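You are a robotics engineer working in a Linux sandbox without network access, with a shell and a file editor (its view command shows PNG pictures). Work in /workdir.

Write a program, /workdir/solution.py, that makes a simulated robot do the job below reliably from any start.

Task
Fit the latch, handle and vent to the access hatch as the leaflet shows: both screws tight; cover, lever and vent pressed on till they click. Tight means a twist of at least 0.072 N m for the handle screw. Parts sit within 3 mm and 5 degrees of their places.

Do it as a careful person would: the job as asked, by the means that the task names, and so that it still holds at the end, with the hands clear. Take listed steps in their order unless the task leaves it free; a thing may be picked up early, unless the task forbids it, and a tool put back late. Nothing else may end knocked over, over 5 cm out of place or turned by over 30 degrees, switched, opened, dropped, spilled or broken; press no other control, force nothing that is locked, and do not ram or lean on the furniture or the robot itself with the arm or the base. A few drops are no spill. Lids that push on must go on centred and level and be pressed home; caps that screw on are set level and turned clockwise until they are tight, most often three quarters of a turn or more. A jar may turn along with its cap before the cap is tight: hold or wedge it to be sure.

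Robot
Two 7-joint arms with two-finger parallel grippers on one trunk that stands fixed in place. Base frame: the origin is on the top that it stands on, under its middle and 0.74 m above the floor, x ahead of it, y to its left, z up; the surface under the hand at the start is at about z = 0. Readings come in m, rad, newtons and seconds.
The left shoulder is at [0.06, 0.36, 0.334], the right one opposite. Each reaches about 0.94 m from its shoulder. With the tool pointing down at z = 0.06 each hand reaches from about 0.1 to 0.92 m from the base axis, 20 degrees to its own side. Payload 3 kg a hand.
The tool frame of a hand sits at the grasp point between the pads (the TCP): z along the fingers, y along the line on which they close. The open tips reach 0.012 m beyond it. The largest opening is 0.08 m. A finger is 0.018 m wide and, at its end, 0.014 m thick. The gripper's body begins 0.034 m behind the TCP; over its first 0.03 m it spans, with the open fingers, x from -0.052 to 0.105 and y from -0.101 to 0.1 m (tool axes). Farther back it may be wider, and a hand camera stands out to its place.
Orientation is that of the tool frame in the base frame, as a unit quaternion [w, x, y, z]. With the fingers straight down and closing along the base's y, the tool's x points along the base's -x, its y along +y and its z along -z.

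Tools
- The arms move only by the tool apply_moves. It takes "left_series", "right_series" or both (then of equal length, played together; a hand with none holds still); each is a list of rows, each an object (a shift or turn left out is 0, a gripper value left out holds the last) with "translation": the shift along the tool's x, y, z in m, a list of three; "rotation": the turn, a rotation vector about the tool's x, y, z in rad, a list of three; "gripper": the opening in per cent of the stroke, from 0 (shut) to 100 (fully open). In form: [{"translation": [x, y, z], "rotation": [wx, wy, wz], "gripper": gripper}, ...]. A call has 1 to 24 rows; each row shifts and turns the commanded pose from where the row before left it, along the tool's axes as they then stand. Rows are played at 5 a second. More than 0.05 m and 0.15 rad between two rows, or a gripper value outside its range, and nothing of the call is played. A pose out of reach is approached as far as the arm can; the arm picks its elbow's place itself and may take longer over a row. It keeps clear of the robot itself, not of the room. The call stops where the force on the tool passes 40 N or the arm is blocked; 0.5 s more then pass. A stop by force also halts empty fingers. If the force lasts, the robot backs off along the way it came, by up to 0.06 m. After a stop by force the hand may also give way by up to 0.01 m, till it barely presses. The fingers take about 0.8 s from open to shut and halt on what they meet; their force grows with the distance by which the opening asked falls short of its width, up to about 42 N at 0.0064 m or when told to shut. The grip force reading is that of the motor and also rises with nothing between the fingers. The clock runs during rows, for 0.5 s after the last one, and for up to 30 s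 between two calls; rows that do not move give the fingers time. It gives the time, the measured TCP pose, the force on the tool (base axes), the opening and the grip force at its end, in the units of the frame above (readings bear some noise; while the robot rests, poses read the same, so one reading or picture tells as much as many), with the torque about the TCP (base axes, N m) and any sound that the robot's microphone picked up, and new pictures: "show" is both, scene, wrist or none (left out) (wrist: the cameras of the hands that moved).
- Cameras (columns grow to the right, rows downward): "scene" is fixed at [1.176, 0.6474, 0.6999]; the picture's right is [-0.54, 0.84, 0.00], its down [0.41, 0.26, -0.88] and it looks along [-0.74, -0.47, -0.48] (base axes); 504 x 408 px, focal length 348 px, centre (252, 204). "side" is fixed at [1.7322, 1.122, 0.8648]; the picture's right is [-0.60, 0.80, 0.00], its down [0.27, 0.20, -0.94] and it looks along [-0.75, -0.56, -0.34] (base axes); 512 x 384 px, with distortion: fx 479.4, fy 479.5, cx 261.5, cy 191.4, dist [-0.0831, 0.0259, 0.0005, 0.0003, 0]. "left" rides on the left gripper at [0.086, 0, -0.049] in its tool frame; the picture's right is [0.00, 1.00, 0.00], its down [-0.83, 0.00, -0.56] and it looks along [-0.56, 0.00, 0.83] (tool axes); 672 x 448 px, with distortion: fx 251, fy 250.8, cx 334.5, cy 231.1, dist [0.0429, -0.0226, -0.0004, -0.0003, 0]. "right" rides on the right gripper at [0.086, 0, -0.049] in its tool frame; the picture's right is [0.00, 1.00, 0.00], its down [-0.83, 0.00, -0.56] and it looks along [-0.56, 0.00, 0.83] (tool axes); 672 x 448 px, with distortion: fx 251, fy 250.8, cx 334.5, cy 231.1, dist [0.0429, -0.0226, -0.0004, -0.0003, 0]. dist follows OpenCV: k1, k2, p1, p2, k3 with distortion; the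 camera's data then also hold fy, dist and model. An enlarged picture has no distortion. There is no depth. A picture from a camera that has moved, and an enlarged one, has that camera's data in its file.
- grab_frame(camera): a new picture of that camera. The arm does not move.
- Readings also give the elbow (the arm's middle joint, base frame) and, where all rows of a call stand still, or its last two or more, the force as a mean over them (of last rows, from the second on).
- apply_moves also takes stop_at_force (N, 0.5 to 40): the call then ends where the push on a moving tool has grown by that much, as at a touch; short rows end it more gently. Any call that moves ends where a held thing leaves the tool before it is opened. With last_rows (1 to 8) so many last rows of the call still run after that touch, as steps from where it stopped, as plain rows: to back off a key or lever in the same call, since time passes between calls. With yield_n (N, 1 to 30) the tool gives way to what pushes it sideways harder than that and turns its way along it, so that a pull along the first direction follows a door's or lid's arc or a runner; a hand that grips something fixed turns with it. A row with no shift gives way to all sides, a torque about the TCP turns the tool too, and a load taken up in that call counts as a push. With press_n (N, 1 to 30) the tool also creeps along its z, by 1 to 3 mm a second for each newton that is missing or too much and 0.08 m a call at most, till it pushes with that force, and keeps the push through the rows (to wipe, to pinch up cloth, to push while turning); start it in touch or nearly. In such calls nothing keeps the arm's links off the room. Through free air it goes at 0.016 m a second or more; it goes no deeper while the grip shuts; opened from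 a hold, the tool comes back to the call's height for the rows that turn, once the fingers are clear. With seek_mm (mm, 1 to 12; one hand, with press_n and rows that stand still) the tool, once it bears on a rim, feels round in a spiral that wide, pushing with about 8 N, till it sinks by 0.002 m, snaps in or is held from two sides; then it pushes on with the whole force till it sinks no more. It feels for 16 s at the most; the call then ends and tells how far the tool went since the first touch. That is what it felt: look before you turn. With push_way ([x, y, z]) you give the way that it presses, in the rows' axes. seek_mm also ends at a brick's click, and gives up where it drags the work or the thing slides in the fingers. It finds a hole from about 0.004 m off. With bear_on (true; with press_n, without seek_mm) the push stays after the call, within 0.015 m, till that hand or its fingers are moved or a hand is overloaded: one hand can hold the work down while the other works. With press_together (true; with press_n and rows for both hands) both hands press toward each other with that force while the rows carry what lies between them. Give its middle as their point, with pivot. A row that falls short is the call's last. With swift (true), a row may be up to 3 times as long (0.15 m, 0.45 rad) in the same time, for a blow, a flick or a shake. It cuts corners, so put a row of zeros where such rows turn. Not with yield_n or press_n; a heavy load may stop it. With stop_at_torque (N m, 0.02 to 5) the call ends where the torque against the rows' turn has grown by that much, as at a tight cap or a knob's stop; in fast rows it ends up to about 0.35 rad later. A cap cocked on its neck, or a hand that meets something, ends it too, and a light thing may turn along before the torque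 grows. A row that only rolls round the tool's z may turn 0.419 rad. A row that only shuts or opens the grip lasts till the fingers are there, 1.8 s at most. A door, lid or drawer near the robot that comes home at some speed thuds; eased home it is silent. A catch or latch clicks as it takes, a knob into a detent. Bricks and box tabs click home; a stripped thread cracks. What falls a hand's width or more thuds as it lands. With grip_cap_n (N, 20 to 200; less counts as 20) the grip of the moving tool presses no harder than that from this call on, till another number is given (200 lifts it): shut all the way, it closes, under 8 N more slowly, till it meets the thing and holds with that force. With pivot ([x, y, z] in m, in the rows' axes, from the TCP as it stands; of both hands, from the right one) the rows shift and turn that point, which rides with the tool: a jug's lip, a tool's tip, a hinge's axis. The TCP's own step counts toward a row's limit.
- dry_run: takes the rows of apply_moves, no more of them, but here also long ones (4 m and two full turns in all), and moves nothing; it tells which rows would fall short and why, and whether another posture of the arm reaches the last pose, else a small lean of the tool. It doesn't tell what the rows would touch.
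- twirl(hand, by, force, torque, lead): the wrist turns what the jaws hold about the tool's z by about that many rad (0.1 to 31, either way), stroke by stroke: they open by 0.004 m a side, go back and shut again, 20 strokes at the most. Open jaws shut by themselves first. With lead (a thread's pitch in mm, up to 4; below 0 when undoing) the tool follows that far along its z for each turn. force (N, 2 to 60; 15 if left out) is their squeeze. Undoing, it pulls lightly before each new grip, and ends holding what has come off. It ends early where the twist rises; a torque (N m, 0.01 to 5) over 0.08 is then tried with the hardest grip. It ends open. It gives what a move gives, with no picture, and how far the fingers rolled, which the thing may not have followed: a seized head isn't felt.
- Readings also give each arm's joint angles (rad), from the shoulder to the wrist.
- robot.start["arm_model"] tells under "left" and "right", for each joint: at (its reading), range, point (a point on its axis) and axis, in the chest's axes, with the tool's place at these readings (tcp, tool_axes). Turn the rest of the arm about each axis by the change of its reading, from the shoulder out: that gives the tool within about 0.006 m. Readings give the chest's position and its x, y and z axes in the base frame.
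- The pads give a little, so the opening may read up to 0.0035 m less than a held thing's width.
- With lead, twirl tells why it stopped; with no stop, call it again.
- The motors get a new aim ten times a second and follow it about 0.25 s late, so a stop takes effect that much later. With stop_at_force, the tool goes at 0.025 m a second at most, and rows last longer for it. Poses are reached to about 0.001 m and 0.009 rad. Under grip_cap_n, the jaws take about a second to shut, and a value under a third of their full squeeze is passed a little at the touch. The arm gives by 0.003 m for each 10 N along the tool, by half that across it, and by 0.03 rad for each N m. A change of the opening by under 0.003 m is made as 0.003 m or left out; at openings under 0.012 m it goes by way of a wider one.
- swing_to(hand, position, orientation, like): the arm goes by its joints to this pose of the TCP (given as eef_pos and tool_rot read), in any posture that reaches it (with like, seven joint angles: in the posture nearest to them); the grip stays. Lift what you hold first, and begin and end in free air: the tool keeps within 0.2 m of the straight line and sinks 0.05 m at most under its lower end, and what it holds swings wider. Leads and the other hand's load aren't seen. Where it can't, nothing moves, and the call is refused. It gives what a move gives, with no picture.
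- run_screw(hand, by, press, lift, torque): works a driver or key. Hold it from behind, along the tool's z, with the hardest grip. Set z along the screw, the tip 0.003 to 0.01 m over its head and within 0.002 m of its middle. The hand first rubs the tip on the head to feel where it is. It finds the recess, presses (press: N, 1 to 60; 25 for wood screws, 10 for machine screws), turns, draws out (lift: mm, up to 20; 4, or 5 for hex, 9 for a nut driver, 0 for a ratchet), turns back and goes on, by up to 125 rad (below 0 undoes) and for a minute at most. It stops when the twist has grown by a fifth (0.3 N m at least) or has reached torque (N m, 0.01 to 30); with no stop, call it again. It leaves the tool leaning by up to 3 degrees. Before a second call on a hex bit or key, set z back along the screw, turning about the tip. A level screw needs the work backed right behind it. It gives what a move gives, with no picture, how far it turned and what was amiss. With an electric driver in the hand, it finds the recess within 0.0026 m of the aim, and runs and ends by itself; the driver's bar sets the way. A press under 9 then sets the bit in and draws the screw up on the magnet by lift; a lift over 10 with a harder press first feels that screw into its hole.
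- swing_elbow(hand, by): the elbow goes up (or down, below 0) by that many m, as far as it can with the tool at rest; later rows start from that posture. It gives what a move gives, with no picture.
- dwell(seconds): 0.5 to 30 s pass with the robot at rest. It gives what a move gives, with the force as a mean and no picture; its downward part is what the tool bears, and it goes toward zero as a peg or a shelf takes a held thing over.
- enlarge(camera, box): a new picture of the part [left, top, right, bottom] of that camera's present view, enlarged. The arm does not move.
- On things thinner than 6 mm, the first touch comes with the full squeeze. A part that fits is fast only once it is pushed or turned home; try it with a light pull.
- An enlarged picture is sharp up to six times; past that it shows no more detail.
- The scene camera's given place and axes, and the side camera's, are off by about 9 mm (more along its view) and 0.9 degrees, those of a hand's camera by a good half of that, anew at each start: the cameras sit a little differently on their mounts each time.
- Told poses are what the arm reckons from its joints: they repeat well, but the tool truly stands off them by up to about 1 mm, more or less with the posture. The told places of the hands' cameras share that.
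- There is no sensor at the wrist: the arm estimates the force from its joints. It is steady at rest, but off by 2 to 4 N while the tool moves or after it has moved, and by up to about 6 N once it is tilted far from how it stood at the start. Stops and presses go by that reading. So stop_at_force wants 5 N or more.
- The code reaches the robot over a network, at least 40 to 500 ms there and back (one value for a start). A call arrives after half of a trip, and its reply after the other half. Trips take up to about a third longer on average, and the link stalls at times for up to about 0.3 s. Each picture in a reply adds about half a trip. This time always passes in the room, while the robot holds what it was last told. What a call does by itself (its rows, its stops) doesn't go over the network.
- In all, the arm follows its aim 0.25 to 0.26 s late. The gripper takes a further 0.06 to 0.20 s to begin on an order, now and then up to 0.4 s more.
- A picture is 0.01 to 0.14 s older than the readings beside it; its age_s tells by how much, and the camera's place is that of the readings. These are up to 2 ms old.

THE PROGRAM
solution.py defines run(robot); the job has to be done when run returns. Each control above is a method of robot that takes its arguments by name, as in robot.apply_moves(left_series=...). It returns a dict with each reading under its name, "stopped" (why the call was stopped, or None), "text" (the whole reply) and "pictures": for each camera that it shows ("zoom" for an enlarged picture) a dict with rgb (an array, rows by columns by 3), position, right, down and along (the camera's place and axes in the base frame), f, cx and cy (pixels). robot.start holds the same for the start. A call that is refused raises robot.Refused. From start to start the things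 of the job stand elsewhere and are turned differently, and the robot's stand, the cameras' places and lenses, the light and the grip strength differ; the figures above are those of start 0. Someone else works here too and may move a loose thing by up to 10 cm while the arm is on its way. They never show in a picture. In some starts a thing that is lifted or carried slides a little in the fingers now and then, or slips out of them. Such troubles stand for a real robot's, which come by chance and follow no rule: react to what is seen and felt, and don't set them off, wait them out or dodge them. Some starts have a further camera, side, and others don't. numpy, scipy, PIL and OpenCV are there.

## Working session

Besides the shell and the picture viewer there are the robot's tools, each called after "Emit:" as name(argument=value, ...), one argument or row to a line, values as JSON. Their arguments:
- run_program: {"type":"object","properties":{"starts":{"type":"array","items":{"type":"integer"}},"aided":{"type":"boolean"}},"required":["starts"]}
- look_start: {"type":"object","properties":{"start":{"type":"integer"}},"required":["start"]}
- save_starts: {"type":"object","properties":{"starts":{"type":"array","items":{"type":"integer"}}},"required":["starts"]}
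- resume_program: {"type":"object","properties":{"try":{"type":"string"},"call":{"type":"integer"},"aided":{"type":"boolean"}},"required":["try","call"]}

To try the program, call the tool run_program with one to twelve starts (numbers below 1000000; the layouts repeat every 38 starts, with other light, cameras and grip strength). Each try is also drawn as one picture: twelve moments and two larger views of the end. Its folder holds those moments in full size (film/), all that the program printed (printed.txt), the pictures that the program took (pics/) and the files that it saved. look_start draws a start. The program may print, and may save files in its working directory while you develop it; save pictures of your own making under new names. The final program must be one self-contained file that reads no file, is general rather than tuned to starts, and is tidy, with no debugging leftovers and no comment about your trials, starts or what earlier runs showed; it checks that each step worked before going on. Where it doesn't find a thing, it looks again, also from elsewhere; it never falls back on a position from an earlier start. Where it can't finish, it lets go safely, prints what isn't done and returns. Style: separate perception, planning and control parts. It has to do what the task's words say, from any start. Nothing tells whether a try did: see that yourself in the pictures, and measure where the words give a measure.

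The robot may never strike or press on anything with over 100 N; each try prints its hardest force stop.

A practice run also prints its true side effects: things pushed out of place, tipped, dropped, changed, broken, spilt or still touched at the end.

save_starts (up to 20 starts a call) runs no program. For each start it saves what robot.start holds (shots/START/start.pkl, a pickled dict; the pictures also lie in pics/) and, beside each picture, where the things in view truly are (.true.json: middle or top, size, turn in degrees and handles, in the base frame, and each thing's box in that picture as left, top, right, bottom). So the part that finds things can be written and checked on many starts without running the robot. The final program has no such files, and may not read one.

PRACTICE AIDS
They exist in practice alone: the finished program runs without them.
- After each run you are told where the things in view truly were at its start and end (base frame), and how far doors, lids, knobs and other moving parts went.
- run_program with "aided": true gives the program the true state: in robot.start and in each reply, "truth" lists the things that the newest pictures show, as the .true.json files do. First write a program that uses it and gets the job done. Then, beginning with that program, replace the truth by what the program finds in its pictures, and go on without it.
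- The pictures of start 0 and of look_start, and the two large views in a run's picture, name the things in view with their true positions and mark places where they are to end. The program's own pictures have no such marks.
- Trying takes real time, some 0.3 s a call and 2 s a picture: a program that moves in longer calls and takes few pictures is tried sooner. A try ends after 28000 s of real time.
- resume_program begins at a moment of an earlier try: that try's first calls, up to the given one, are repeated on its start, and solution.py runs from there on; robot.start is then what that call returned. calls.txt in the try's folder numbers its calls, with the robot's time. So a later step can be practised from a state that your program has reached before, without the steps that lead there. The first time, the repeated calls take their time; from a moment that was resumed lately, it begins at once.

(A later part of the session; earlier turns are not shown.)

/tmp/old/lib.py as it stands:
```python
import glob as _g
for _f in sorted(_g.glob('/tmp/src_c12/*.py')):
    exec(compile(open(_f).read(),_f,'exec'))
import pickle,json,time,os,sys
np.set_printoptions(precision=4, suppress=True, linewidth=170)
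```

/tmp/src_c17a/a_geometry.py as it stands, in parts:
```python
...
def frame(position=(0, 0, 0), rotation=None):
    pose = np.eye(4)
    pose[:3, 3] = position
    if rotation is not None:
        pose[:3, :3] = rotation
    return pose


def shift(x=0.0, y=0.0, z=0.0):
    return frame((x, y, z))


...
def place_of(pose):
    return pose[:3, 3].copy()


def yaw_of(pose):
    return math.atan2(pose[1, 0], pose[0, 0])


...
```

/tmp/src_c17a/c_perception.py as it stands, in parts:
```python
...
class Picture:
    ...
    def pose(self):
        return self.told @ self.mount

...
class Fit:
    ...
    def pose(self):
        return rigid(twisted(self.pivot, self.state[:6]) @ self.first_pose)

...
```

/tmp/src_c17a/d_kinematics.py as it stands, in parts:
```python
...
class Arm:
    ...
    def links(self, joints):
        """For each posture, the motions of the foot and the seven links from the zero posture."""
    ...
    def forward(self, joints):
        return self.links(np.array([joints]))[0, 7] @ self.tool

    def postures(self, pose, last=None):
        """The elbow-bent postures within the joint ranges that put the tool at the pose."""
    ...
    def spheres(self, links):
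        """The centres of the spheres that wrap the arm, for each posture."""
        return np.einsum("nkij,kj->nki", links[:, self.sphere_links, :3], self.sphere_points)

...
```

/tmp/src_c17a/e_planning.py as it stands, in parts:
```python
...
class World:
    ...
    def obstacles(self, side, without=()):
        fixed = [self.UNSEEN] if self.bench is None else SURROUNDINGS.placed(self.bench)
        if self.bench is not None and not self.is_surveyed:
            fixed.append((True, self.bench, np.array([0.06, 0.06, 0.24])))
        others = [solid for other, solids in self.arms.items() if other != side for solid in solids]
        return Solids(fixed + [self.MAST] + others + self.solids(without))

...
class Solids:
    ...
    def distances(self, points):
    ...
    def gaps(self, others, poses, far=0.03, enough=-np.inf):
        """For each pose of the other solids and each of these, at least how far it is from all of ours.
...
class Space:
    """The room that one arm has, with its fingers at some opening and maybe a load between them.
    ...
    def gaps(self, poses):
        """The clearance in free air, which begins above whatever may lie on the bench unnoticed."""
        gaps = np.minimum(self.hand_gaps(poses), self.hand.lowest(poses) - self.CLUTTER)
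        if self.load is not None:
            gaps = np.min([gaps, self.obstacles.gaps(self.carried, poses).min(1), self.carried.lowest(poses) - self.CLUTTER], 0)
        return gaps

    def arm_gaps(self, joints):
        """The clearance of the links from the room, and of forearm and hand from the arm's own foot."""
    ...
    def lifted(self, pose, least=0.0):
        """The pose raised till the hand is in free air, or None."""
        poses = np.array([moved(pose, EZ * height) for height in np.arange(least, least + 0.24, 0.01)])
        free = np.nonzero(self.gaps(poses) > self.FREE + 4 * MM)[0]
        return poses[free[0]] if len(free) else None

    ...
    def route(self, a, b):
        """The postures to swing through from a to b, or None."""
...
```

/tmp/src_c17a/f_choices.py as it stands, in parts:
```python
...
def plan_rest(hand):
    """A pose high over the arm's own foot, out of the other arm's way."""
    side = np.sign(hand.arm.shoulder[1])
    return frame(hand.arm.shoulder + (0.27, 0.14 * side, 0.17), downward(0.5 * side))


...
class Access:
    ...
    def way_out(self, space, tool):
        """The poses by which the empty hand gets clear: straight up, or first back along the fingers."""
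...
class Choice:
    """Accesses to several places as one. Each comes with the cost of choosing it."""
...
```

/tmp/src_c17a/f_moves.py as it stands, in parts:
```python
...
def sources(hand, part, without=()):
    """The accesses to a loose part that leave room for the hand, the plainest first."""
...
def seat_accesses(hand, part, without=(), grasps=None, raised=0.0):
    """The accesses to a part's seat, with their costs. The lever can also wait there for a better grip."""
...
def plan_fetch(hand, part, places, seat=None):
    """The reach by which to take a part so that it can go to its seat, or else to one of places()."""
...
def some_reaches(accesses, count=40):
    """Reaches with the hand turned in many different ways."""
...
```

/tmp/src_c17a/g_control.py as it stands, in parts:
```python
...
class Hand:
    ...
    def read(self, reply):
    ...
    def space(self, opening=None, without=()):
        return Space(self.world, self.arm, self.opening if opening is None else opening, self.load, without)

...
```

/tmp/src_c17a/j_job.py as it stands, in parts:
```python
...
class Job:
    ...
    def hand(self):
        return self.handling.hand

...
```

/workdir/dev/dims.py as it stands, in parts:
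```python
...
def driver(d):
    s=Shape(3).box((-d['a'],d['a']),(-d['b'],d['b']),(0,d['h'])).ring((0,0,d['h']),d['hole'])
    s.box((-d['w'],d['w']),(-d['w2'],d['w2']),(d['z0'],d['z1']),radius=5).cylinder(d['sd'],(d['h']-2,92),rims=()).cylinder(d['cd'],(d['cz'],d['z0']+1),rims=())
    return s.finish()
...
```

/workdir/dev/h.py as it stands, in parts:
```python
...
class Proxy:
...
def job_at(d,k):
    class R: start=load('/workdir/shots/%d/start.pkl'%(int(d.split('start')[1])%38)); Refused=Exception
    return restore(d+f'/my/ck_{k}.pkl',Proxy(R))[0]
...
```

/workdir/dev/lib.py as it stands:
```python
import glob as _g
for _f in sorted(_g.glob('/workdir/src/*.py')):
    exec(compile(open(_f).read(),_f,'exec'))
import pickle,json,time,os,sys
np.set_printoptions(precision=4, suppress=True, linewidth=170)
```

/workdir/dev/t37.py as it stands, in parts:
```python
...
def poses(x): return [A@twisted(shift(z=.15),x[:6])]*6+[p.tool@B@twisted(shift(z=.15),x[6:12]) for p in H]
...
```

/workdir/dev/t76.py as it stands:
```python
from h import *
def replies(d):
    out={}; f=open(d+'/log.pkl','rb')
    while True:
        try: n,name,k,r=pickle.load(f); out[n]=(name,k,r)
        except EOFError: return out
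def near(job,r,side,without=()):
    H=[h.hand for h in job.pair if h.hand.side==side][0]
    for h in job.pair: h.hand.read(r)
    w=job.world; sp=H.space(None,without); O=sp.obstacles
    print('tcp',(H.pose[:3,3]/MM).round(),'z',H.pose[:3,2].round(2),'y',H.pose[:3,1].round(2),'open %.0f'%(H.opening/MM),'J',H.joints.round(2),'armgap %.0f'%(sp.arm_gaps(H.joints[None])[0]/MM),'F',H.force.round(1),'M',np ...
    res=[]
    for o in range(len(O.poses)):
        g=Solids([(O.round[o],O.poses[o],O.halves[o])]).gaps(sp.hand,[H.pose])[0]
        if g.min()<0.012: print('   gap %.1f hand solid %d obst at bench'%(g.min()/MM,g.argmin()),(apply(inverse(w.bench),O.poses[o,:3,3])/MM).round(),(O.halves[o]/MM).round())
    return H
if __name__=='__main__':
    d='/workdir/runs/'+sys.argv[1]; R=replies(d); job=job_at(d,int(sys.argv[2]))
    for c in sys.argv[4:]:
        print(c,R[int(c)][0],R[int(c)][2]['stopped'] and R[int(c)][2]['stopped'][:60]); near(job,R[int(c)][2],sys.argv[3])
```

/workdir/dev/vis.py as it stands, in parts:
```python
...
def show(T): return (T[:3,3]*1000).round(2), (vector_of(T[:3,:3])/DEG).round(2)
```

```bash
cd /workdir; cat src/i_handling.py; cat dev/h.py | head -70
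```

```text
# ======================================================================================
# Control: taking, putting down and making room
# ======================================================================================

class Handling:
    """Moves things about with one hand."""

    FIRM, GENTLE = 200, 25

    def __init__(self, hand):
        self.hand, self.sight, self.world = hand, Sight(hand), hand.world
        self.held = None

    def take(self, thing, reach):
        """Takes a thing and measures how it is held. Till it is gripped, the reach counts as one to avoid."""
        hand, kind, planned = self.hand, thing.kind, thing.pose
        if not hand.open_wide(reach.out[-1]):
            hand.set_opening(reach.opening)
        self.world.mishaps.append(reach.tool)
        hand.go(*reach.out[::-1], reach.tool, *reach.over, without=[thing])
        if not self.sight.glance(thing, GLANCE_SPREAD):
            raise Trouble(f"the {thing.name} is not where it was")
        correction = thing.pose @ inverse(planned)
        way_in = [correction @ pose for pose in (*reach.out[::-1], reach.tool)]
        hand.set_opening(reach.opening)
        if hand.feel_along(*way_in[1:]) > 2 * MM:
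            hand.glide(*way_in[-2::-1])
            raise Trouble(f"the fingers met something on their way to the {thing.name}")
        hand.grip(self.GENTLE if kind in (COVER, VENT) else self.FIRM)
        if hand.opening < max(0.5 * grasps_of(kind).widths[reach.grasp] - 3 * MM, 1 * MM):
            hand.set_opening(reach.opening)
            hand.glide(*way_in[-2::-1])
            raise Trouble(f"the fingers missed the {thing.name}")
        self.world.mishaps.pop()
        unturned = inverse(hand.pose) @ thing.pose
        unturned[1, 3] -= apply(unturned, place_of(inverse(reach.held)))[1]
        thing.taken_from, thing.pose, thing.sightings = thing.pose, None, 0
        self.held, hand.load = thing, (kind, reach.held)
        tool = way_in[-1]
        if kind is LEVER and is_on_spindle(self.world, thing.taken_from):
            # Askew, the lever would take the spindle along.
            tool = flat(*place_of(thing.taken_from), yaw_of(thing.taken_from)) @ inverse(reach.held)
            hand.glide(tool, step=4 * MM)
        hand.glide(*(moved(tool, place_of(pose) - place_of(reach.tool)) for pose in reach.over), step=8 * MM)
        self.sight.measure_load(thing, [blend(reach.held, unturned, share) for share in (0.5, 1)] if reach.is_nudged else ())

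    def let_go(self, opening, way_out):
        """Opens the fingers and leaves by a way that is given as seen from the tool."""
        hand, thing, tool = self.hand, self.held, self.hand.aim
        thing.pose = hand.pose @ hand.load[1]
        self.held = hand.load = None
        hand.set_opening(opening)
        hand.glide(*(tool @ pose for pose in way_out), step=8 * MM)

    def put_down(self, places, anyhow=False):
        """Leaves the held part at the best of the places, or wherever it first touches there. Tells if it did."""
        hand, part = self.hand, self.held
        for _ in range(3):
            reaches = plan_putting(hand, part, places)
            if not reaches:
                break
            reach, held = reaches[0], hand.load[1]
            hand.go(*reach.over[::-1], reach.tool, *reach.out, without=[part])
            if not anyhow:
                self.sight.measure_load(part)
                if has_shifted(part.kind, held, hand.load[1], 2.5 * MM):
                    continue
            hand.glide(reach.over[0])
            if hand.feel_along(reach.tool) < 4 * MM or anyhow:
                self.let_go(reach.opening, [inverse(reach.tool) @ pose for pose in reach.out])
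                return True
            hand.glide(*reach.over)
            places = [place for place in places if np.linalg.norm(place[1][:2, 3] - (reach.tool @ held)[:2, 3]) > 0.03]
        return False

    def empty_hand(self):
        """Gets rid of the held part, even if it is not known just how it sits in the fingers."""
        hand, part = self.hand, self.held
        places = [(0, pose) for pose in stopovers(self.world, part)]
        places += [(1 + rank, pose) for rank, pose in parking_places(self.world, part, [])]
        with contextlib.suppress(Trouble):
            if self.put_down(places, True) or self.put_down([(cost, as_held(hand, pose)) for cost, pose in places], True):
                return
        if not self.note_drop():
            hand.feel_along(frame((*hand.aim[:2, 3], 0), hand.aim[:3, :3]))
            self.let_go(min(hand.opening + 6 * MM, hand.FULL_OPENING), [inverse(hand.aim) @ moved(hand.aim, EZ * 0.06)])

    def put_away(self):
        """Lifts the hand into free air, without any part in it."""
        self.note_drop()
        self.hand.get_clear()
        if self.held in self.world.parts:
            self.empty_hand()
            self.hand.get_clear()

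    def rest(self):
        """Takes the arm out of the other one's way, with the elbow up. It keeps the driver if it holds it."""
        self.put_away()
        space = self.hand.space()
        pose = space.lifted(plan_rest(self.hand))
        postures, costs = space.postures(pose)
        self.hand.go_to_any((0, [pose], postures[i]) for i in np.argsort(costs + np.abs(postures[:, 2]))[::8])

    def note_drop(self):
        """Tells whether the held thing has left the fingers, and if so, notes where to look for it."""
        hand, thing = self.hand, self.held
        if thing is None or hand.load is not None:
            return False
        self.held, thing.last_place = None, place_of(hand.pose)
        likely = [thing.taken_from] + ([self.world.hatch.pose @ thing.seat.home] if thing.seat else [])
        thing.pose = next((pose for pose in likely if np.linalg.norm((place_of(pose) - thing.last_place)[:2]) < 0.03), None)
        return True

    def park(self, part, keep_out):
        """Moves a loose part out of the way, if it can be reached, and tells whether it could."""
        self.sight.locate(part)
        places = list(parking_places(self.world, part, keep_out))
        reach = plan_fetch(self.hand, part, lambda: places)
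        if reach:
            self.take(part, reach)
            if not self.put_down(places):
                self.empty_hand()
        return bool(reach)

    def drag_hatch(self, goal):
        """Slides the hatch over the bench by one of its walls, in as many strokes as that takes."""
        hand, world, lift = self.hand, self.world, EZ * 45 * MM
        for stroke in range(5):
            distance, angle = difference(world.hatch.pose, goal)
            if distance + 0.12 * angle < (8 + 3 * stroke) * MM:
                return
            planned = world.hatch.pose
            drag = plan_drag(hand, hatch_path(planned, goal))
            if not drag and stroke:
                return
            if not drag:
                raise Trouble("the hatch could not be slid to where it is needed")
            tools, opening, posture = drag
            hand.set_opening(opening)
            hand.go(moved(tools[0], lift), posture=posture)
            around = level_points(frame((*tools[0][:2, 3], 0)), (-0.065, 0.065), (-0.065, 0.065), HATCH_TOP)
            self.sight.refit_hatch([hand.zoom(around)], place_of(tools[0]))
            grasp = inverse(planned) @ tools[0]
            if hand.feel_along(world.hatch.pose @ grasp) < 2 * MM:
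                hand.grip(self.FIRM)
                hand.glide(*tools[1:], step=5 * MM)
                world.move_hatch(flat(*(hand.pose @ inverse(grasp))[:2, 3], 0, yaw_of(hand.pose @ inverse(grasp))))
                hand.set_opening(opening)
            hand.glide(moved(hand.pose, lift), step=8 * MM)
            self.sight.locate_hatch()

    def move_hatch(self, wishes=()):
        for path, in_the_way, keep_out in itertools.islice(plan_hatch_move(self.hand, wishes), 4):
            if all(self.park(part, keep_out) for part in in_the_way):
                return self.drag_hatch(path[-1])
        raise Cramped("there is no room to move the hatch")

    def make_way(self, part, at_seat):
        """Moves what keeps the hand from a part, or from its seat."""
        hand, world = self.hand, self.world
        others = [other for other in world.loose() if other is not part]
        if at_seat:
            accesses, movable = [seat_accesses(hand, part, others)[0][1]], others
        elif part in world.riders():
            accesses, movable = sources(hand, part, others), others
        else:
            accesses, movable = sources(hand, part, [world.hatch, *world.riders(), *others]), [world.hatch, *others]
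        rooms = [swept_by(reach, part.kind) for reach in some_reaches(accesses)]
        options = [(room, blockers_of(room, movable)) for room in rooms]
        for room, blockers in sorted(options, key=lambda option: len(option[1]) + 2 * (world.hatch in option[1]))[:4]:
            if blockers == [world.hatch]:
                return self.move_hatch([room for room, blockers in options if blockers == [world.hatch]])
            if blockers and all(self.park(other, room) for other in blockers if other is not world.hatch):
                return
        raise Cramped(f"the hand can't get at the {part.name}" + "'s seat" * at_seat)

    def fetch(self, part):
        """Gets the part into the hand in a way that lets it go to its seat, and gives the reach there."""
        hand, world = self.hand, self.world
        for _ in range(9):
            if self.held is None:
                if not leaves_seats_free(world, world.hatch.pose[None]).all():
                    self.move_hatch()
                self.sight.locate(part)
            seat = Choice(seat_accesses(hand, part))
            stops = functools.cache(functools.partial(rank_stopovers, hand, part, seat))
            if self.held is None:
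                is_open = bool(best_transfer(seat))
                reach = is_open and plan_fetch(hand, part, stops, seat)
                if not reach:
                    self.make_way(part, at_seat=not is_open)
                    continue
                self.take(part, reach)
            delivery = plan_delivery(hand, part)
            if delivery:
                return delivery
            if not self.put_down(stops()):
                self.empty_hand()
        raise Cramped(f"the {part.name} could not be got into the right grip")
# dev harness: counting proxy, checkpoints, truth conversion
from vis import *
class Proxy:
    def __init__(s,robot,n0=0,verbose=False):
        s._r=robot; s.start=robot.start; s.Refused=robot.Refused; s.n=n0; s.truth={}; s.verbose=verbose; s.last=robot.start; s.note(robot.start)
    def note(s,r):
        for t in r.get('truth') or []:
            k=t['name']
            if k=='handle screw': continue
            s.truth[k]=t
        sc=[t for t in r.get('truth') or [] if t['name']=='handle screw']
        if sc: s.truth['screws']=sc
    def __getattr__(s,name):
        if name.startswith('_'): raise AttributeError(name)
        f=getattr(s._r,name)
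        def call(**k):
            try: r=f(**k)
            except s.Refused as e:
                h=k.get('hand','left'); print('REFUSED',name,{a:np.round(b,3).tolist() if not isinstance(b,str) and a[-6:]!='series' else '' for a,b in k.items()},'from',s.last.get(h+'_joint angles'),s.last.get(h+'_eef_pos'),e); raise
            s.n+=1; s.note(r)
            with open('log.pkl','ab') as o: pickle.dump((s.n,name,k,{a:b for a,b in r.items() if a!='pictures'}),o)
            if 't' in r: s.last=r
            if s.verbose and name not in('enlarge',): print('   #',s.n,name,r.get('t'),r.get('stopped') or '',extra(r))
            return r
        return call
import re
def extra(r):
    L=[l for l in r['text'].split('\n') if not re.match(r'(t:|left_|right_|left joints|right joints|chest|head|truth|stopped)',l.strip()) and l.strip()]
    return ' | '.join(L)[:400]
NAMES=dict(hatch='access hatch',latch='tubular latch',spindle='square spindle',cassette='spring cassette',plate='inner rose plate',cover='rose cover',lever='lever handle',vent='round vent',driver='electric cross screwdriver')
def tpose(n,t):
    c=t['centre']; y=t['yaw']*DEG
    if n=='hatch': return flat(c[0],c[1],0,y+np.pi)@shift(y=.0045)
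    if n=='latch': return flat(c[0],c[1],0,y+np.pi)@shift(y=-.026)
    if n=='spindle': return flat(*c,y)
    if n=='lever': return flat(c[0],c[1],c[2]-.022,y+np.pi/2)@shift(x=-.051)
    if n=='driver': return flat(c[0],c[1],.006,y+np.pi)
    return flat(c[0],c[1],0,y)
def tline(t): return f"{t['name']}: {[round(x*1000) for x in t['centre']]} yaw {t['yaw']} tilt {t['tilt']} z {t['foot_top_z']}" if 'centre' in t and 'yaw' in t else str(t)[:200]
def keep(tag,pic):
    os.makedirs('my',exist_ok=True); pickle.dump(pic,open(f'my/{tag}.pkl','wb'))
    cv2.imwrite(f'my/{tag}.png',np.clip(pic.rgb[...,::-1]*1.4,0,255).astype('u1'))
def checkpoint(tag,robot,state):
    os.makedirs('my',exist_ok=True)
    class P(pickle.Pickler):
        def persistent_id(s,o):
            if o is robot: return 'robot'
            if isinstance(o,Kind): return 'K'+o.name
            if isinstance(o,Seat): return 'S%d'%[x is o for x in SEATS].index(True)
    P(open(f'my/ck_{tag}.pkl','wb')).dump((robot.n,robot.truth,state)); print(' ck',tag,'call',robot.n)
def restore(path,robot):
    import lib
    class U(pickle.Unpickler):
        def persistent_load(s,p): return robot if p=='robot' else SEATS[int(p[1:])] if p[0]=='S' else getattr(lib,p[1:].upper())
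    n,tr,state=U(open(path,'rb')).load(); robot.n=n; robot.truth.update(tr); return state
import json,glob
def zooms(d,m=None):
    out=[]
    for f in sorted(glob.glob(d+'/pics/*_zoom.json')):
        p=Picture(dict(json.load(open(f)),rgb=cv2.imread(f[:-4]+'png')[...,::-1]),m); p.name=os.path.basename(f)[:3]; out.append(p)
    return out
def job_at(d,k):
    class R: start=load('/workdir/shots/%d/start.pkl'%(int(d.split('start')[1])%38)); Refused=Exception
    return restore(d+f'/my/ck_{k}.pkl',Proxy(R))[0]
def zooms_by_call(d,job):
    calls=[int(l.split()[0]) for l in open(d+'/calls.txt') if 'enlarge' in l and l.split()[0].isdigit()]
    F=sorted(glob.glob(d+'/pics/*_zoom.json'),key=lambda f:int(os.path.basename(f).split('_')[0]))
    off=np.median(getattr(job.hand,'camera_shifts',[np.zeros(3)]),0)
    class D(dict):
        def __missing__(s,c):
```

```bash
cd /workdir; cat src/f_moves.py
```

```text
# ======================================================================================
# Planning: getting a part from where it lies to its seat
# ======================================================================================

# How far above its place a part may be let go where the fingertips would touch first.
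RAISES = (0, 1 * MM, 2.5 * MM)
# A screw is led as deep into its hole as the fingertips allow, since it may tip over as it drops.
SCREW_RAISES = (-3.5 * MM, -2 * MM, -1 * MM, *RAISES, 4.5 * MM)


def nudges(kind):
    """The nudges that the part will follow, the smallest first."""
    most = {SCREW: 45, LEVER: 15}.get(kind, 0 if kind.is_round else 30)
    shifts = [0] if kind is SPINDLE else [0, -12 * MM, 12 * MM, -24 * MM, 24 * MM]
    pairs = itertools.product(np.arange(-most, most + 1, 15) * DEG, shifts)
    return sorted(pairs, key=lambda nudge: abs(nudge[0]) + 25 * abs(nudge[1]))


def sources(hand, part, without=()):
    """The accesses to a loose part that leave room for the hand, the plainest first."""
    for nudge in nudges(part.kind):
        for play in (8 * MM,) if any(nudge) else (8 * MM, 4 * MM):
            access = Access(hand, part.kind, part.pose, play, [part, *without], nudge=nudge)
            if access.usable.any():
                yield access


def release_pose(world, part):
    return world.hatch.pose @ moved(part.seat.home, part.seat.short)


def seated_like(world, part, pose):
    """The pose of the part at its seat that is most like the given one."""
    return min((world.hatch.pose @ part.seat.home @ copy for copy in part.kind.symmetries),
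               key=lambda home: difference(home, pose)[1])


def misfit(world, part, pose):
    """How far a part at that pose is beside its way into the seat, how far short of home, and by what angle."""
    home, way = seated_like(world, part, pose), world.hatch.pose[:3, :3] @ unit(part.seat.way)
    offset = apply(pose, part.kind.middle) - apply(home, part.kind.middle)
    angle = angle_between(pose[:3, 2], home[:3, 2]) if part.kind.is_round else difference(pose, home)[1]
    return np.linalg.norm(np.cross(offset, way)), -offset @ way, angle


def may_be_at_seat(world, part):
    if part.pose is None:
        seat = place_of(world.hatch.pose @ part.seat.home)
        return part.last_place is None or np.linalg.norm((part.last_place - seat)[:2]) < 0.06
    aside, out, angle = misfit(world, part, part.pose)
    return aside < 6 * MM and -6 * MM < out < 0.04 and angle < 20 * DEG


def is_on_spindle(world, pose):
    return np.linalg.norm((place_of(pose) - place_of(world.hatch.pose @ SPINDLE_AXIS))[:2]) < 8 * MM and pose[2, 2] > 0.9


def drooping_like(world, pose):
    """The pose near the given one in which the lever rests on the spindle before it is pressed on."""
    quarters = round(yaw_of(inverse(world.hatch.pose) @ pose) / (90 * DEG))
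    return world.hatch.pose @ SPINDLE_AXIS @ flat(0, 0, 71 * MM, quarters * 90 * DEG) @ turn(EY, 6 * DEG)


def has_room(world, part, pose):
    """Whether the part can be at that pose without being inside another thing."""
    return Solids(world.solids([part])).gaps(Solids(part.kind.shape.solids), [pose]).min() > -3 * MM


def has_shifted(kind, before, after, tolerance):
    return np.linalg.norm(apply(before, kind.corners) - apply(after, kind.corners), axis=1).max() > tolerance


def anchor_of(world, part):
    """The thing that shows best where the part's seat is."""
    kind = {SCREW: PLATE, COVER: PLATE, LEVER: COVER}.get(part.kind)
    return next((other for other in world.parts if other.kind is kind), world.hatch)


def can_lead(hand, kind, grasps):
    """With which grasps a part can be led into its seat. For the camera, a screw must point past its own head."""
    if kind is not SCREW:
        return grasps.widths > 5 * MM
    cosines = unit(grasps.poses[:, :3] @ hand.TOLD_MOUNT[:, 3])[:, 2]
    return (cosines < math.cos(13 * DEG)) & (cosines > math.cos(65 * DEG)) & (grasps.widths < 15 * MM)


def holds_neck(poses):
    """Whether tools at these poses in the lever's frame hold it by the neck from above, and so can press it on."""
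    return (np.hypot(poses[..., 0, 3], poses[..., 1, 3]) < 9 * MM) & (poses[..., 2, 2] < -math.cos(25 * DEG))


def seat_accesses(hand, part, without=(), grasps=None, raised=0.0):
    """The accesses to a part's seat, with their costs. The lever can also wait there for a better grip."""
    grasps, world = grasps or grasps_of(part.kind), hand.world
    pose, way = moved(release_pose(world, part), EZ * raised), world.hatch.pose[:3, :3] @ part.seat.way
    options = [(0, 0, can_lead(hand, part.kind, grasps))]
    if part.kind is LEVER:
        waiting = [(4, 0, ~holds_neck(grasps.poses))] + [(7, yaw, True) for yaw in (90, 180, 270)]
        is_waiting = part.pose is not None and is_on_spindle(world, part.pose)
        options = [(0, 0, holds_neck(grasps.poses))] + [(cost + 10 * is_waiting, *rest) for cost, *rest in waiting]
    return [(cost, Access(hand, part.kind, pose @ turn(EZ, yaw * DEG), 5 * MM, [part, *without], way, grasps, wanted))
            for cost, yaw, wanted in options]


def plan_delivery(hand, part):
    """The reach by which the part that the hand holds gets to its seat."""
    for raised in SCREW_RAISES if part.kind is SCREW else RAISES:
        transfer = best_transfer(Choice(seat_accesses(hand, part, (), Grasps.in_use(hand), raised)))
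        if transfer:
            return transfer[1]
    return None


def still_serves(hand, part, reach, tool):
    """Whether a reach to a part's seat can be used with the tool at another pose, as the part is held by now."""
    distance, angle = difference(inverse(reach.held), inverse(hand.load[1]))
    return distance < 5 * MM and angle < 10 * DEG and hand.space(reach.opening, [part]).hand_gaps([tool])[0] > -1 * MM


def plan_leaving(hand, part, pose, way=-0.03 * EZ):
    """The cost and the reach by which the part that the hand holds gets to a pose."""
    for raised in RAISES:
        transfer = best_transfer(Access(hand, part.kind, moved(pose, EZ * raised), 5 * MM, [part], way, Grasps.in_use(hand)))
        if transfer:
            return transfer[0] + 400 * raised, transfer[1]
    return None


def stopovers(world, part):
    """Poses in which the part can wait on the hatch's top, clear of its holes and of what is on it."""
    kind, others = part.kind, Solids(world.solids([part, world.hatch]))
    own = Solids(kind.shape.solids)
    spots = ((-40, -42), (45, 50), (-62, -48), (65, 52)) if kind.radius < 0.05 else ((-25, -45), (30, 45), (0, 0))
    for (x, y), up, step in itertools.product(spots, kind.ups, range(1 if kind in (VENT, CASSETTE) else 12)):
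        yaw = 150 * DEG * step
        pose = world.hatch.pose @ kind.lying(up, x * MM, y * MM, yaw, HATCH_TOP + 0.5 * MM)
        corners = apply(inverse(world.hatch.pose) @ pose, kind.corners)[:, :2]
        if np.all(np.abs(corners) < (0.135, 0.105)) and others.gaps(own, [pose]).min() > 8 * MM:
            yield pose


def parking_places(world, part, keep_out):
    """Poses on the bench, with room around them and away from the solids that are to be kept clear."""
    kind = part.kind
    grid = apply(world.bench, [(x, y, 0) for x in np.arange(-0.08, 0.55, 0.015) for y in np.arange(-0.06, 0.25, 0.015)])
    low = Solids(world.solids([part]) + keep_out).distances(grid + 10 * MM * EZ).min(1) - kind.radius
    high = Solids(world.solids([part]) + keep_out).distances(grid + 70 * MM * EZ).min(1) - kind.radius
    room = np.min([low, 0.6 * high, 0.02 - 1.5 * (world.overhang(grid) + kind.radius)], 0)
    up = max(kind.ups, key=lambda up: up @ (part.pose[2, :3] if part.pose is not None else EZ))
    for rank in range(5):
        best = np.argmax(room)
        if room[best] > 3 * MM:
            for step in range(1 if kind in (VENT, CASSETTE) else 8):
                yield rank, kind.lying(up, *grid[best, :2], yaw_of(world.bench) + 135 * DEG * step, 0.5 * MM)
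        room[np.linalg.norm(grid - grid[best], axis=1) < 0.04] = -1


def as_held(hand, pose):
    """The pose in which the held part is when the fingers come straight down at the place of another pose."""
    kind, held = hand.load
    tool = frame((0, 0, Grasps.TIP), downward(yaw_of(pose)))
    lowest = min(apply(tool @ held, kind.corners)[:, 2].min(), 0)
    offset = apply(pose, kind.middle) - apply(tool @ held, kind.middle)
    return moved(tool @ held, (*offset[:2], apply(pose, kind.corners)[:, 2].min() + 1 * MM - lowest))


def rank_stopovers(hand, part, seat):
    """The stopovers with the cost of getting on from there.

    Those from which the part can go straight to its seat come first, then those that lie most like them.
    """
    onward = [Access(hand, part.kind, moved(pose, -EZ * 0.7 * MM), 8 * MM, [part], wanted=seat.usable)
              for pose in stopovers(hand.world, part)]
    good = []
    for access in sorted(onward, key=lambda access: np.min(seat.grasps.costs + access.priors + seat.priors))[:16]:
        transfer = best_transfer(access, seat, patience=8)
        good += [(transfer[0], access.pose)] if transfer else []
    ups = [pose[2, :3] for _, pose in good] or [EZ]
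    rest = [(20 + 10 * min(angle_between(access.pose[2, :3], up) for up in ups), access.pose) for access in onward]
    return [(cost, moved(pose, EZ * 0.7 * MM)) for cost, pose in sorted(good + rest, key=lambda place: round(place[0], 1))]


def plan_putting(hand, part, places, source=None):
    """The reaches at the source (if the part is not held yet) and at the best of the places (cost, pose)."""
    best, found = (np.inf,), 0
    for cost, pose in places:
        if cost + 1 > best[0] or found >= 4:
            break
        if source is None:
            transfer = plan_leaving(hand, part, pose)
        else:
            transfer = best_transfer(source, Access(hand, part.kind, pose, 5 * MM, [part], wanted=source.usable),
                                     patience=8)
        if transfer:
            best, found = min(best, (cost + transfer[0], *transfer[1:]), key=lambda option: option[0]), found + 1
    return best[1:]


def plan_fetch(hand, part, places, seat=None):
    """The reach by which to take a part so that it can go to its seat, or else to one of places()."""
    for source in itertools.islice(sources(hand, part), 6):
        direct = seat and best_transfer(source, seat)
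        if direct:
            return direct[1]
        reaches = best_transfer(source) and plan_putting(hand, part, places(), source)
        if reaches:
            return reaches[0]
    return None


def some_reaches(accesses, count=40):
    """Reaches with the hand turned in many different ways."""
    found = []
    for access in itertools.islice(accesses, 8):
        costs = access.costs + access.grasps.costs[access.grasp]
        while costs.min() < np.inf and len(found) < count:
            row = np.argmin(costs)
            found += filter(None, [access.reach(row)])
            costs[np.einsum("nij,ij->n", access.tools[:, :3, :3], access.tools[row, :3, :3]) > 2.97] = np.inf
    return found


def swept_by(reach, kind):
    """The solids of hand and part along a reach."""
    hand = hand_shape(reach.opening)
    return ([solid for pose in (reach.tool, *reach.out) for solid in hand.placed(pose)]
            + [solid for pose in (reach.tool, *reach.over) for solid in kind.shape.placed(pose @ reach.held)])


def blockers_of(solids, things):
    """The things that are in the way of the solids."""
    return [thing for thing in things
            if Solids(solids).gaps(Solids(thing.kind.shape.solids), [thing.pose]).min() < 2.5 * MM]


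# ======================================================================================
# Planning: moving the hatch
# ======================================================================================

def hatch_solids(world):
    """The hatch with all that is in or on it, in its own frame."""
    riders = [solid for part in world.riders() for solid in part.kind.shape.placed(inverse(world.hatch.pose) @ part.pose)]
    return HATCH.shape.solids + riders


def leaves_seats_free(world, hatches):
    """For which of the hatch's poses the hand has room at all the seats that are still empty."""
    room, free = Solids(SURROUNDINGS.placed(world.bench) + world.solids([world.hatch, *world.parts])), True
    for part in (part for part in world.parts if not part.fitted and part.kind in (LATCH, COVER, VENT)):
        if part.kind is LATCH:
            tools = [frame((-0.062, 0.17, 0.035), downward(yaw)) for yaw in (90 * DEG, -90 * DEG)]
        else:
            tools = [frame((*part.seat.home[:2, 3], 0.065), downward(yaw * DEG)) for yaw in (0, 90, 180, 270)]
        gaps = [room.gaps(hand_solids(30 if part.kind is LATCH else 70), hatches @ tool, 0.02, 0.0).min(1) for tool in tools]
        free &= np.sum(np.array(gaps) > 8 * MM, 0) >= (2 if part.kind is COVER else 1)
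    return free


def hatch_path(start, goal):
    distance, angle = difference(start, goal)
    count = max(2, math.ceil(distance / 0.02 + angle / (10 * DEG)))
    return np.array([blend(start, goal, share) for share in np.linspace(0, 1, count + 1)])


def plan_drag(hand, path, without=()):
    """How the hand can drag the hatch furthest along the path: its poses, its opening and the posture."""
    world, best = hand.world, None
    for (point, yaw, opening), flip in itertools.product(HATCH_WALLS, (0, math.pi)):
        space = Space(world, hand.arm, opening, None, [world.hatch, *world.riders(), *without])
        grasp = frame(point, downward(yaw + flip))
        tools = path @ grasp
        lift = EZ * 45 * MM
        riders = hatch_solids(world)[len(HATCH.shape.solids):]
        if riders and Solids(riders).gaps(space.hand, [grasp]).min() < 3 * MM:
            continue
        free = np.minimum(space.hand_gaps(tools), space.hand_gaps([moved(tool, lift) for tool in tools])) > 5 * MM
        count = len(tools) if free.all() else int(np.argmin(free))
        while count > 1:
            posture, cost = space.best_posture(hand.joints, moved(tools[0], lift), *tools[:count],
                                               moved(tools[count - 1], lift))
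            if posture is not None:
                best = min(best or (np.inf,), (cost + 400 * point[2] - 10 * count, tools[:count], opening, posture),
                           key=lambda option: option[0])
                break
            count -= 1 + count // 5
    return best and best[1:]


def plan_hatch_move(hand, wishes=()):
    """A path for the hatch to where its seats are free and it keeps out of one of the wishes (lists of solids).

    Also gives the loose parts that have to go first, and the solids that they have to stay away from.
    """
    world, start = hand.world, hand.world.hatch.pose
    own, movable = Solids(hatch_solids(world)), [world.hatch, *world.parts]
    fixed = Solids(SURROUNDINGS.placed(world.bench)[1:] + world.solids(movable))
    steps = np.arange(-9, 10) * 15 * MM
    moves = np.array(list(itertools.product(steps, steps, np.arange(-11, 12) * 15 * DEG)))
    goals = np.array([flat(*(start[:3, 3] + (x, y, 0)), yaw_of(start) + yaw) for x, y, yaw in moves])
    costs = np.hypot(moves[:, 0], moves[:, 1]) + 0.1 * np.abs(moves[:, 2])
    corners = apply(inverse(world.bench), np.einsum("nij,cj->nci", goals[:, :3, :3], HATCH.corners[:8]) + goals[:, None, :3, 3])
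    keep = np.nonzero(np.all(corners[..., :2] < world.BENCH_TOP[1], (1, 2)) & (costs > 0))[0]
    keep = keep[fixed.gaps(Solids(HATCH.shape.solids[:1]), goals[keep], 0.01).min(1) > 4 * MM]
    keep = keep[leaves_seats_free(world, goals[keep])]
    if wishes:
        keep = keep[np.any([Solids(wish).gaps(own, goals[keep], 0.01, 0.0).min(1) > 8 * MM for wish in wishes], 0)]
    loose, options = [part for part in world.loose() if part not in world.riders()], []
    for index in keep[np.argsort(costs[keep])][:300]:
        path = hatch_path(start, goals[index])
        gaps = fixed.gaps(own, path, 0.01).min(1)
        if gaps.min() > min(gaps[0] - 1 * MM, 3 * MM):
            in_the_way = []
            for part in loose:
                gaps = Solids(part.kind.shape.placed(part.pose)).gaps(own, path, 0.01).min(1)
                in_the_way += [part] * bool(gaps.min() < min(gaps[0] - 1 * MM, 6 * MM))
            options.append((costs[index] + 0.07 * len(in_the_way), path, in_the_way))
    for _, path, in_the_way in sorted(options, key=lambda option: option[0])[:40]:
        done = 1
        while done < len(path) and (drag := plan_drag(hand, path[done - 1:], in_the_way)):
            done += len(drag[0]) - 1
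        if done == len(path):
            yield path, in_the_way, [solid for pose in path for solid in HATCH.shape.placed(pose)[:1]]
```

```bash
cd /workdir/dev; export OMP_NUM_THREADS=1; ls ../runs/039_start269/my/*.pkl; ls -d ../runs/*start{3,41,79,117,155,193,231} 2>/dev/null; cat > t98.py <<'E'
from t76 import *
d='/workdir/runs/039_start269'
job=job_at(d,5); w=job.world; H=job.hand; R=replies(d)
for h in job.pair: h.hand.read(R[351][2] if 't' in R[351][2] else R[350][2])
p=[q for q in w.parts if q.kind is SCREW]
for q in p: print(q.name,show(q.pose))
print(H.side,'J',H.joints.round(2),H.pose[:3,3].round(3),H.arm.shoulder)
part=p[0]
seat=Choice(seat_accesses(H,part)); stops=functools.cache(functools.partial(rank_stopovers,H,part,seat))
t=time.time(); r=plan_fetch(H,part,stops,seat); print('t',time.time()-t)
print(r.cost,r.opening,show(r.tool),[place_of(x).round(3) for x in r.out],[place_of(x).round(3) for x in r.over],r.tool[:3,:3].round(2))
for op in (r.opening,.08):
    sp=Space(w,H.arm,op,None,[part]); J,c=sp.postures(*r.out[::-1],r.tool,*r.over)
    print(op,len(J),J.round(2),c.round(1), sp.arm_gaps(J) if len(J) else '')
for a in itertools.islice(sources(H,part),6):
    rs=some_reaches([a],12)
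    print(len(rs),[(round(x.cost,1),round(yaw_of(x.tool)/DEG),round(np.arccos(-x.tool[2,2])/DEG)) for x in rs])
E
python3 t98.py
```

```text
../runs/039_start269/my/ck_1.pkl
../runs/039_start269/my/ck_2.pkl
../runs/039_start269/my/ck_3.pkl
../runs/039_start269/my/ck_4.pkl
../runs/039_start269/my/ck_5.pkl
../runs/003_start3
../runs/021_start41
../runs/036_start155
../runs/038_start231
first screw (array([197.66, 301.38,   4.94]), array([-35.56, -77.74, -39.99]))
second screw (array([769.08, 225.16,   6.18]), array([  0.12, -83.28,   0.39]))
left J [-0.97  0.4   1.27  2.79  2.55 -0.46 -1.88] [0.234 0.313 0.088] [0.06   0.3599 0.3339]
t 6.426865577697754
10.10551552648308 0.017 (array([195.85, 303.47,  14.61]), array([-153.2 ,   70.08,   29.38])) [array([0.196, 0.303, 0.095])] [array([0.196, 0.303, 0.045]), array([0.196, 0.303, 0.095])] [[ 0.61 -0.76 -0.24]
 [-0.7  -0.65  0.28]
 [-0.37 -0.   -0.93]]
0.017 2 [[-1.68 -0.39  2.15  2.75 -2.8  -0.55 -0.74]
 [ 1.46  0.39 -0.99  2.75 -2.8  -0.55 -0.74]] [8.1 7.2] [0.026  0.0261]
0.08 2 [[-1.68 -0.39  2.15  2.75 -2.8  -0.55 -0.74]
 [ 1.46  0.39 -0.99  2.75 -2.8  -0.55 -0.74]] [8.1 7.2] [0.026  0.0261]
0 []
0 []
1 [(np.float64(9.4), -34, 14)]
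0 []
0 []
0 []
```

```bash
cd /workdir/dev; export OMP_NUM_THREADS=1; grep -n "screw" ../runs/036_start155/log.txt | grep "TAKE\|Trouble\|PARK" | cut -c1-120 | head; cat > t99.py <<'E'
from t76 import *
import lib
d='/workdir/runs/039_start269'
job=job_at(d,5); w=job.world; H=job.hand; R=replies(d)
for h in job.pair: h.hand.read(R[351][2] if 't' in R[351][2] else R[350][2])
part=[q for q in w.parts if q.kind is SCREW][0]
L=H; Rh=job.pair[0].hand
sp=L.space(); pose=sp.lifted(plan_rest(L)); J,c=sp.postures(pose); j=J[np.argmin(c+abs(J[:,2]))]
L.joints=j; L.pose=pose
for margin in (0.055,0.035,0.02,0.01):
  for drv in (True,False):
    centres=L.arm.spheres(L.arm.links(j[None]))[0]; radii=L.arm.radii+np.where(L.arm.sphere_links<=1,margin,.02)
    w.arms['left']=[(True,frame(c),np.full(3,r)) for c,r in zip(centres,radii)]+[(False,pose@shift(.025,0,-.08),np.array([.11,.13,.12]))]
    dp=w.driver.pose
    if not drv: w.driver.pose=None
    out=[]
    for a in itertools.islice(sources(Rh,part),4):
        rs=some_reaches([a],6); out.append([(round(float(x.cost),1),round(yaw_of(x.tool)/DEG),round(np.arccos(-x.tool[2,2])/DEG)) for x in rs])
    print(margin,drv,out); w.driver.pose=dp
E
python3 t99.py
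```

```text
118:  #255 t427 TAKE first screw lean 22 open 17  tcp [9.3 -0.0 3.9]
119:Trouble while trying to fit the first screw: there is no free way for the arm.
123:Trouble while trying to fit the first screw: the hand can't get at the first screw.
145:Trouble while trying to fit the first screw: the hand can't get at the first screw.
150:Trouble while trying to fit the first screw: the driver can't be got to its holder.
154:Trouble while trying to fit the first screw: the driver can't be got to its holder.
158:Trouble while trying to fit the first screw: the driver can't be got to its holder.
162:Trouble while trying to fit the first screw: the driver can't be got to its holder.
166:Trouble while trying to fit the first screw: the driver can't be got to its holder.
170:Trouble while trying to fit the first screw: the driver can't be got to its holder.
0.055 True []
0.055 False []
0.035 True []
0.035 False []
0.02 True [[], [], [], []]
0.02 False [[], [], [], []]
0.01 True [[], [], [], []]
0.01 False [[], [], [], []]
```

```bash
cd /workdir/dev; export OMP_NUM_THREADS=1; python3 - <<'E'
src=open('t99.py').read().split('for margin')[0]
exec(src)
for margin in (0.02,0.005):
    centres=L.arm.spheres(L.arm.links(j[None]))[0]; radii=L.arm.radii+np.where(L.arm.sphere_links<=1,margin,.02)
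    w.arms['left']=[(True,frame(c),np.full(3,r)) for c,r in zip(centres,radii)]+[(False,pose@shift(.025,0,-.08),np.array([.11,.13,.12]))]
    for a in itertools.islice(sources(Rh,part),4):
        rows=np.nonzero(a.costs<np.inf)[0]; sp=Space(w,Rh.arm,.017,None,[part]); st=[]
        for row in rows[::max(1,len(rows)//8)]:
            T=a.tools[row]; J=Rh.arm.postures(T)
            if not len(J): st.append('noIK'); continue
            g=sp.arm_gaps(J); b=np.argmax(g); c=Rh.arm.spheres(Rh.arm.links(J[b][None]))[0]; mv=Rh.arm.sphere_links>=2
            D=sp.obstacles.distances(c[mv])-Rh.arm.radii[mv,None]; k,o=np.unravel_index(D.argmin(),D.shape)
            st.append((round(yaw_of(T)/DEG),round(np.arccos(-T[2,2])/DEG),round(g[b]/MM),int(k),sp.obstacles.poses[o,:3,3].round(2).tolist(),a.way_out(sp,T) is not None))
        print(margin,len(rows),st[:5])
print(j.round(2),pose[:3,3].round(2))
E
```

```text
0.02 2 [(-49, 22, -29, 9, [0.24, 0.09, 0.17], False), (-49, 22, -29, 9, [0.24, 0.09, 0.17], False)]
0.02 2 [(-49, 22, -29, 9, [0.24, 0.09, 0.17], False), (-49, 22, -29, 9, [0.24, 0.09, 0.17], False)]
0.02 8 [(-49, 22, -27, 9, [0.24, 0.09, 0.17], False), (-49, 22, -27, 8, [0.24, 0.09, 0.17], False), (-49, 14, -14, 9, [0.24, 0.09, 0.17], False), (-49, 14, -14, 8, [0.24, 0.09, 0.17], False), (-49, 14, -14, 9, [0.24, 0.09, 0.17], False)]
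0.02 2 [(131, 37, -48, 8, [0.24, 0.09, 0.17], False), (131, 37, -48, 8, [0.24, 0.09, 0.17], False)]
0.005 6 [(-49, 22, -29, 9, [0.24, 0.09, 0.17], True), (-49, 14, -16, 9, [0.24, 0.09, 0.17], False), (-49, 7, -6, 14, [0.09, 0.31, 0.33], False), (-49, 7, -6, 14, [0.09, 0.31, 0.33], False), (-49, 14, -16, 9, [0.24, 0.09, 0.17], False)]
0.005 6 [(-49, 22, -29, 9, [0.24, 0.09, 0.17], True), (-49, 14, -16, 9, [0.24, 0.09, 0.17], False), (-49, 7, -6, 14, [0.09, 0.31, 0.33], False), (-49, 7, -6, 14, [0.09, 0.31, 0.33], False), (-49, 14, -16, 9, [0.24, 0.09, 0.17], False)]
0.005 12 [(-34, 14, -12, 9, [0.24, 0.09, 0.17], True), (-34, 14, -11, 8, [0.24, 0.09, 0.17], True), (-34, 7, 1, 9, [0.24, 0.09, 0.17], False), (-34, 7, 2, 9, [0.24, 0.09, 0.17], False), (-34, 7, -2, 14, [0.09, 0.31, 0.33], False)]
0.005 14 [(-49, 22, -27, 9, [0.24, 0.09, 0.17], True), (-49, 22, -27, 8, [0.24, 0.09, 0.17], True), (-49, 14, -14, 9, [0.24, 0.09, 0.17], False), (-49, 14, -14, 8, [0.24, 0.09, 0.17], False), (-49, 7, 2, 9, [0.24, 0.09, 0.17], False)]
[-0.44 -0.78 -0.02  2.32 -0.02  1.6   0.04] [0.33 0.5  0.5 ]
```

```bash
cd /workdir/dev; export OMP_NUM_THREADS=1; cat > t100.py <<'E'
from t76 import *
d='/workdir/runs/039_start269'
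job=job_at(d,5); w=job.world; H=job.hand; R=replies(d)
for h in job.pair: h.hand.read(R[351][2] if 't' in R[351][2] else R[350][2])
part=[q for q in w.parts if q.kind is SCREW][0]
print(H.arm.low,H.arm.high)
seat=Choice(seat_accesses(H,part)); stops=functools.cache(functools.partial(rank_stopovers,H,part,seat))
r=plan_fetch(H,part,stops,seat)
for op in (.08,r.opening):
    H.opening=op
    J,c=H.space(without=[part]).postures(*r.out[::-1],r.tool,*r.over)
    sp=H.space()
    print('gap at goal',sp.gaps([r.out[-1]]),'start',sp.gaps([H.pose]),sp.arm_gaps(H.joints[None]))
    for b in J:
        t=time.time(); ro=sp.route(H.joints,b); print(op,b.round(2),None if ro is None else len(ro),'%.1fs'%(time.time()-t))
        if ro:
            for j in ro: print('   ',j.round(2),H.arm.forward(j)[:3,3].round(2),sp.arm_gaps(j[None]).round(3))
E
python3 t100.py
```

```text
[-2.8623 -1.7279 -2.8623  0.1047 -2.8623 -0.576  -3.6477] [2.8623 1.7279 2.8623 3.0369 2.8623 3.1241 2.0769]
gap at goal [0.0252] start [0.019] [0.0295]
0.08 [-1.68 -0.39  2.15  2.75 -2.8  -0.55 -0.74] None 1.0s
0.08 [ 1.46  0.39 -0.99  2.75 -2.8  -0.55 -0.74] 5 0.9s
    [ 0.26 -0.09  0.7   2.91  2.56 -0.36 -2.6 ] [0.24 0.27 0.12] [0.023]
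    [-0.88 -0.11  1.08  2.72  0.31  1.21 -0.44] [0.3  0.28 0.14] [0.093]
    [ 0.71  0.05 -1.    2.45  0.13  0.98 -2.84] [0.46 0.47 0.17] [0.156]
    [ 0.1  -0.04 -0.45  2.97 -2.53 -0.51 -0.74] [0.21 0.3  0.13] [0.009]
    [ 1.46  0.39 -0.99  2.75 -2.8  -0.55 -0.74] [0.2  0.3  0.09] [0.026]
gap at goal [0.0252] start [0.0191] [0.0295]
0.017 [-1.68 -0.39  2.15  2.75 -2.8  -0.55 -0.74] None 1.0s
0.017 [ 1.46  0.39 -0.99  2.75 -2.8  -0.55 -0.74] 5 0.9s
    [ 0.26 -0.09  0.7   2.91  2.56 -0.36 -2.6 ] [0.24 0.27 0.12] [0.023]
    [-0.88 -0.11  1.08  2.72  0.31  1.21 -0.44] [0.3  0.28 0.14] [0.093]
    [ 0.71  0.05 -1.    2.45  0.13  0.98 -2.84] [0.46 0.47 0.17] [0.156]
    [ 0.1  -0.04 -0.45  2.97 -2.53 -0.51 -0.74] [0.21 0.3  0.13] [0.009]
    [ 1.46  0.39 -0.99  2.75 -2.8  -0.55 -0.74] [0.2  0.3  0.09] [0.026]
```

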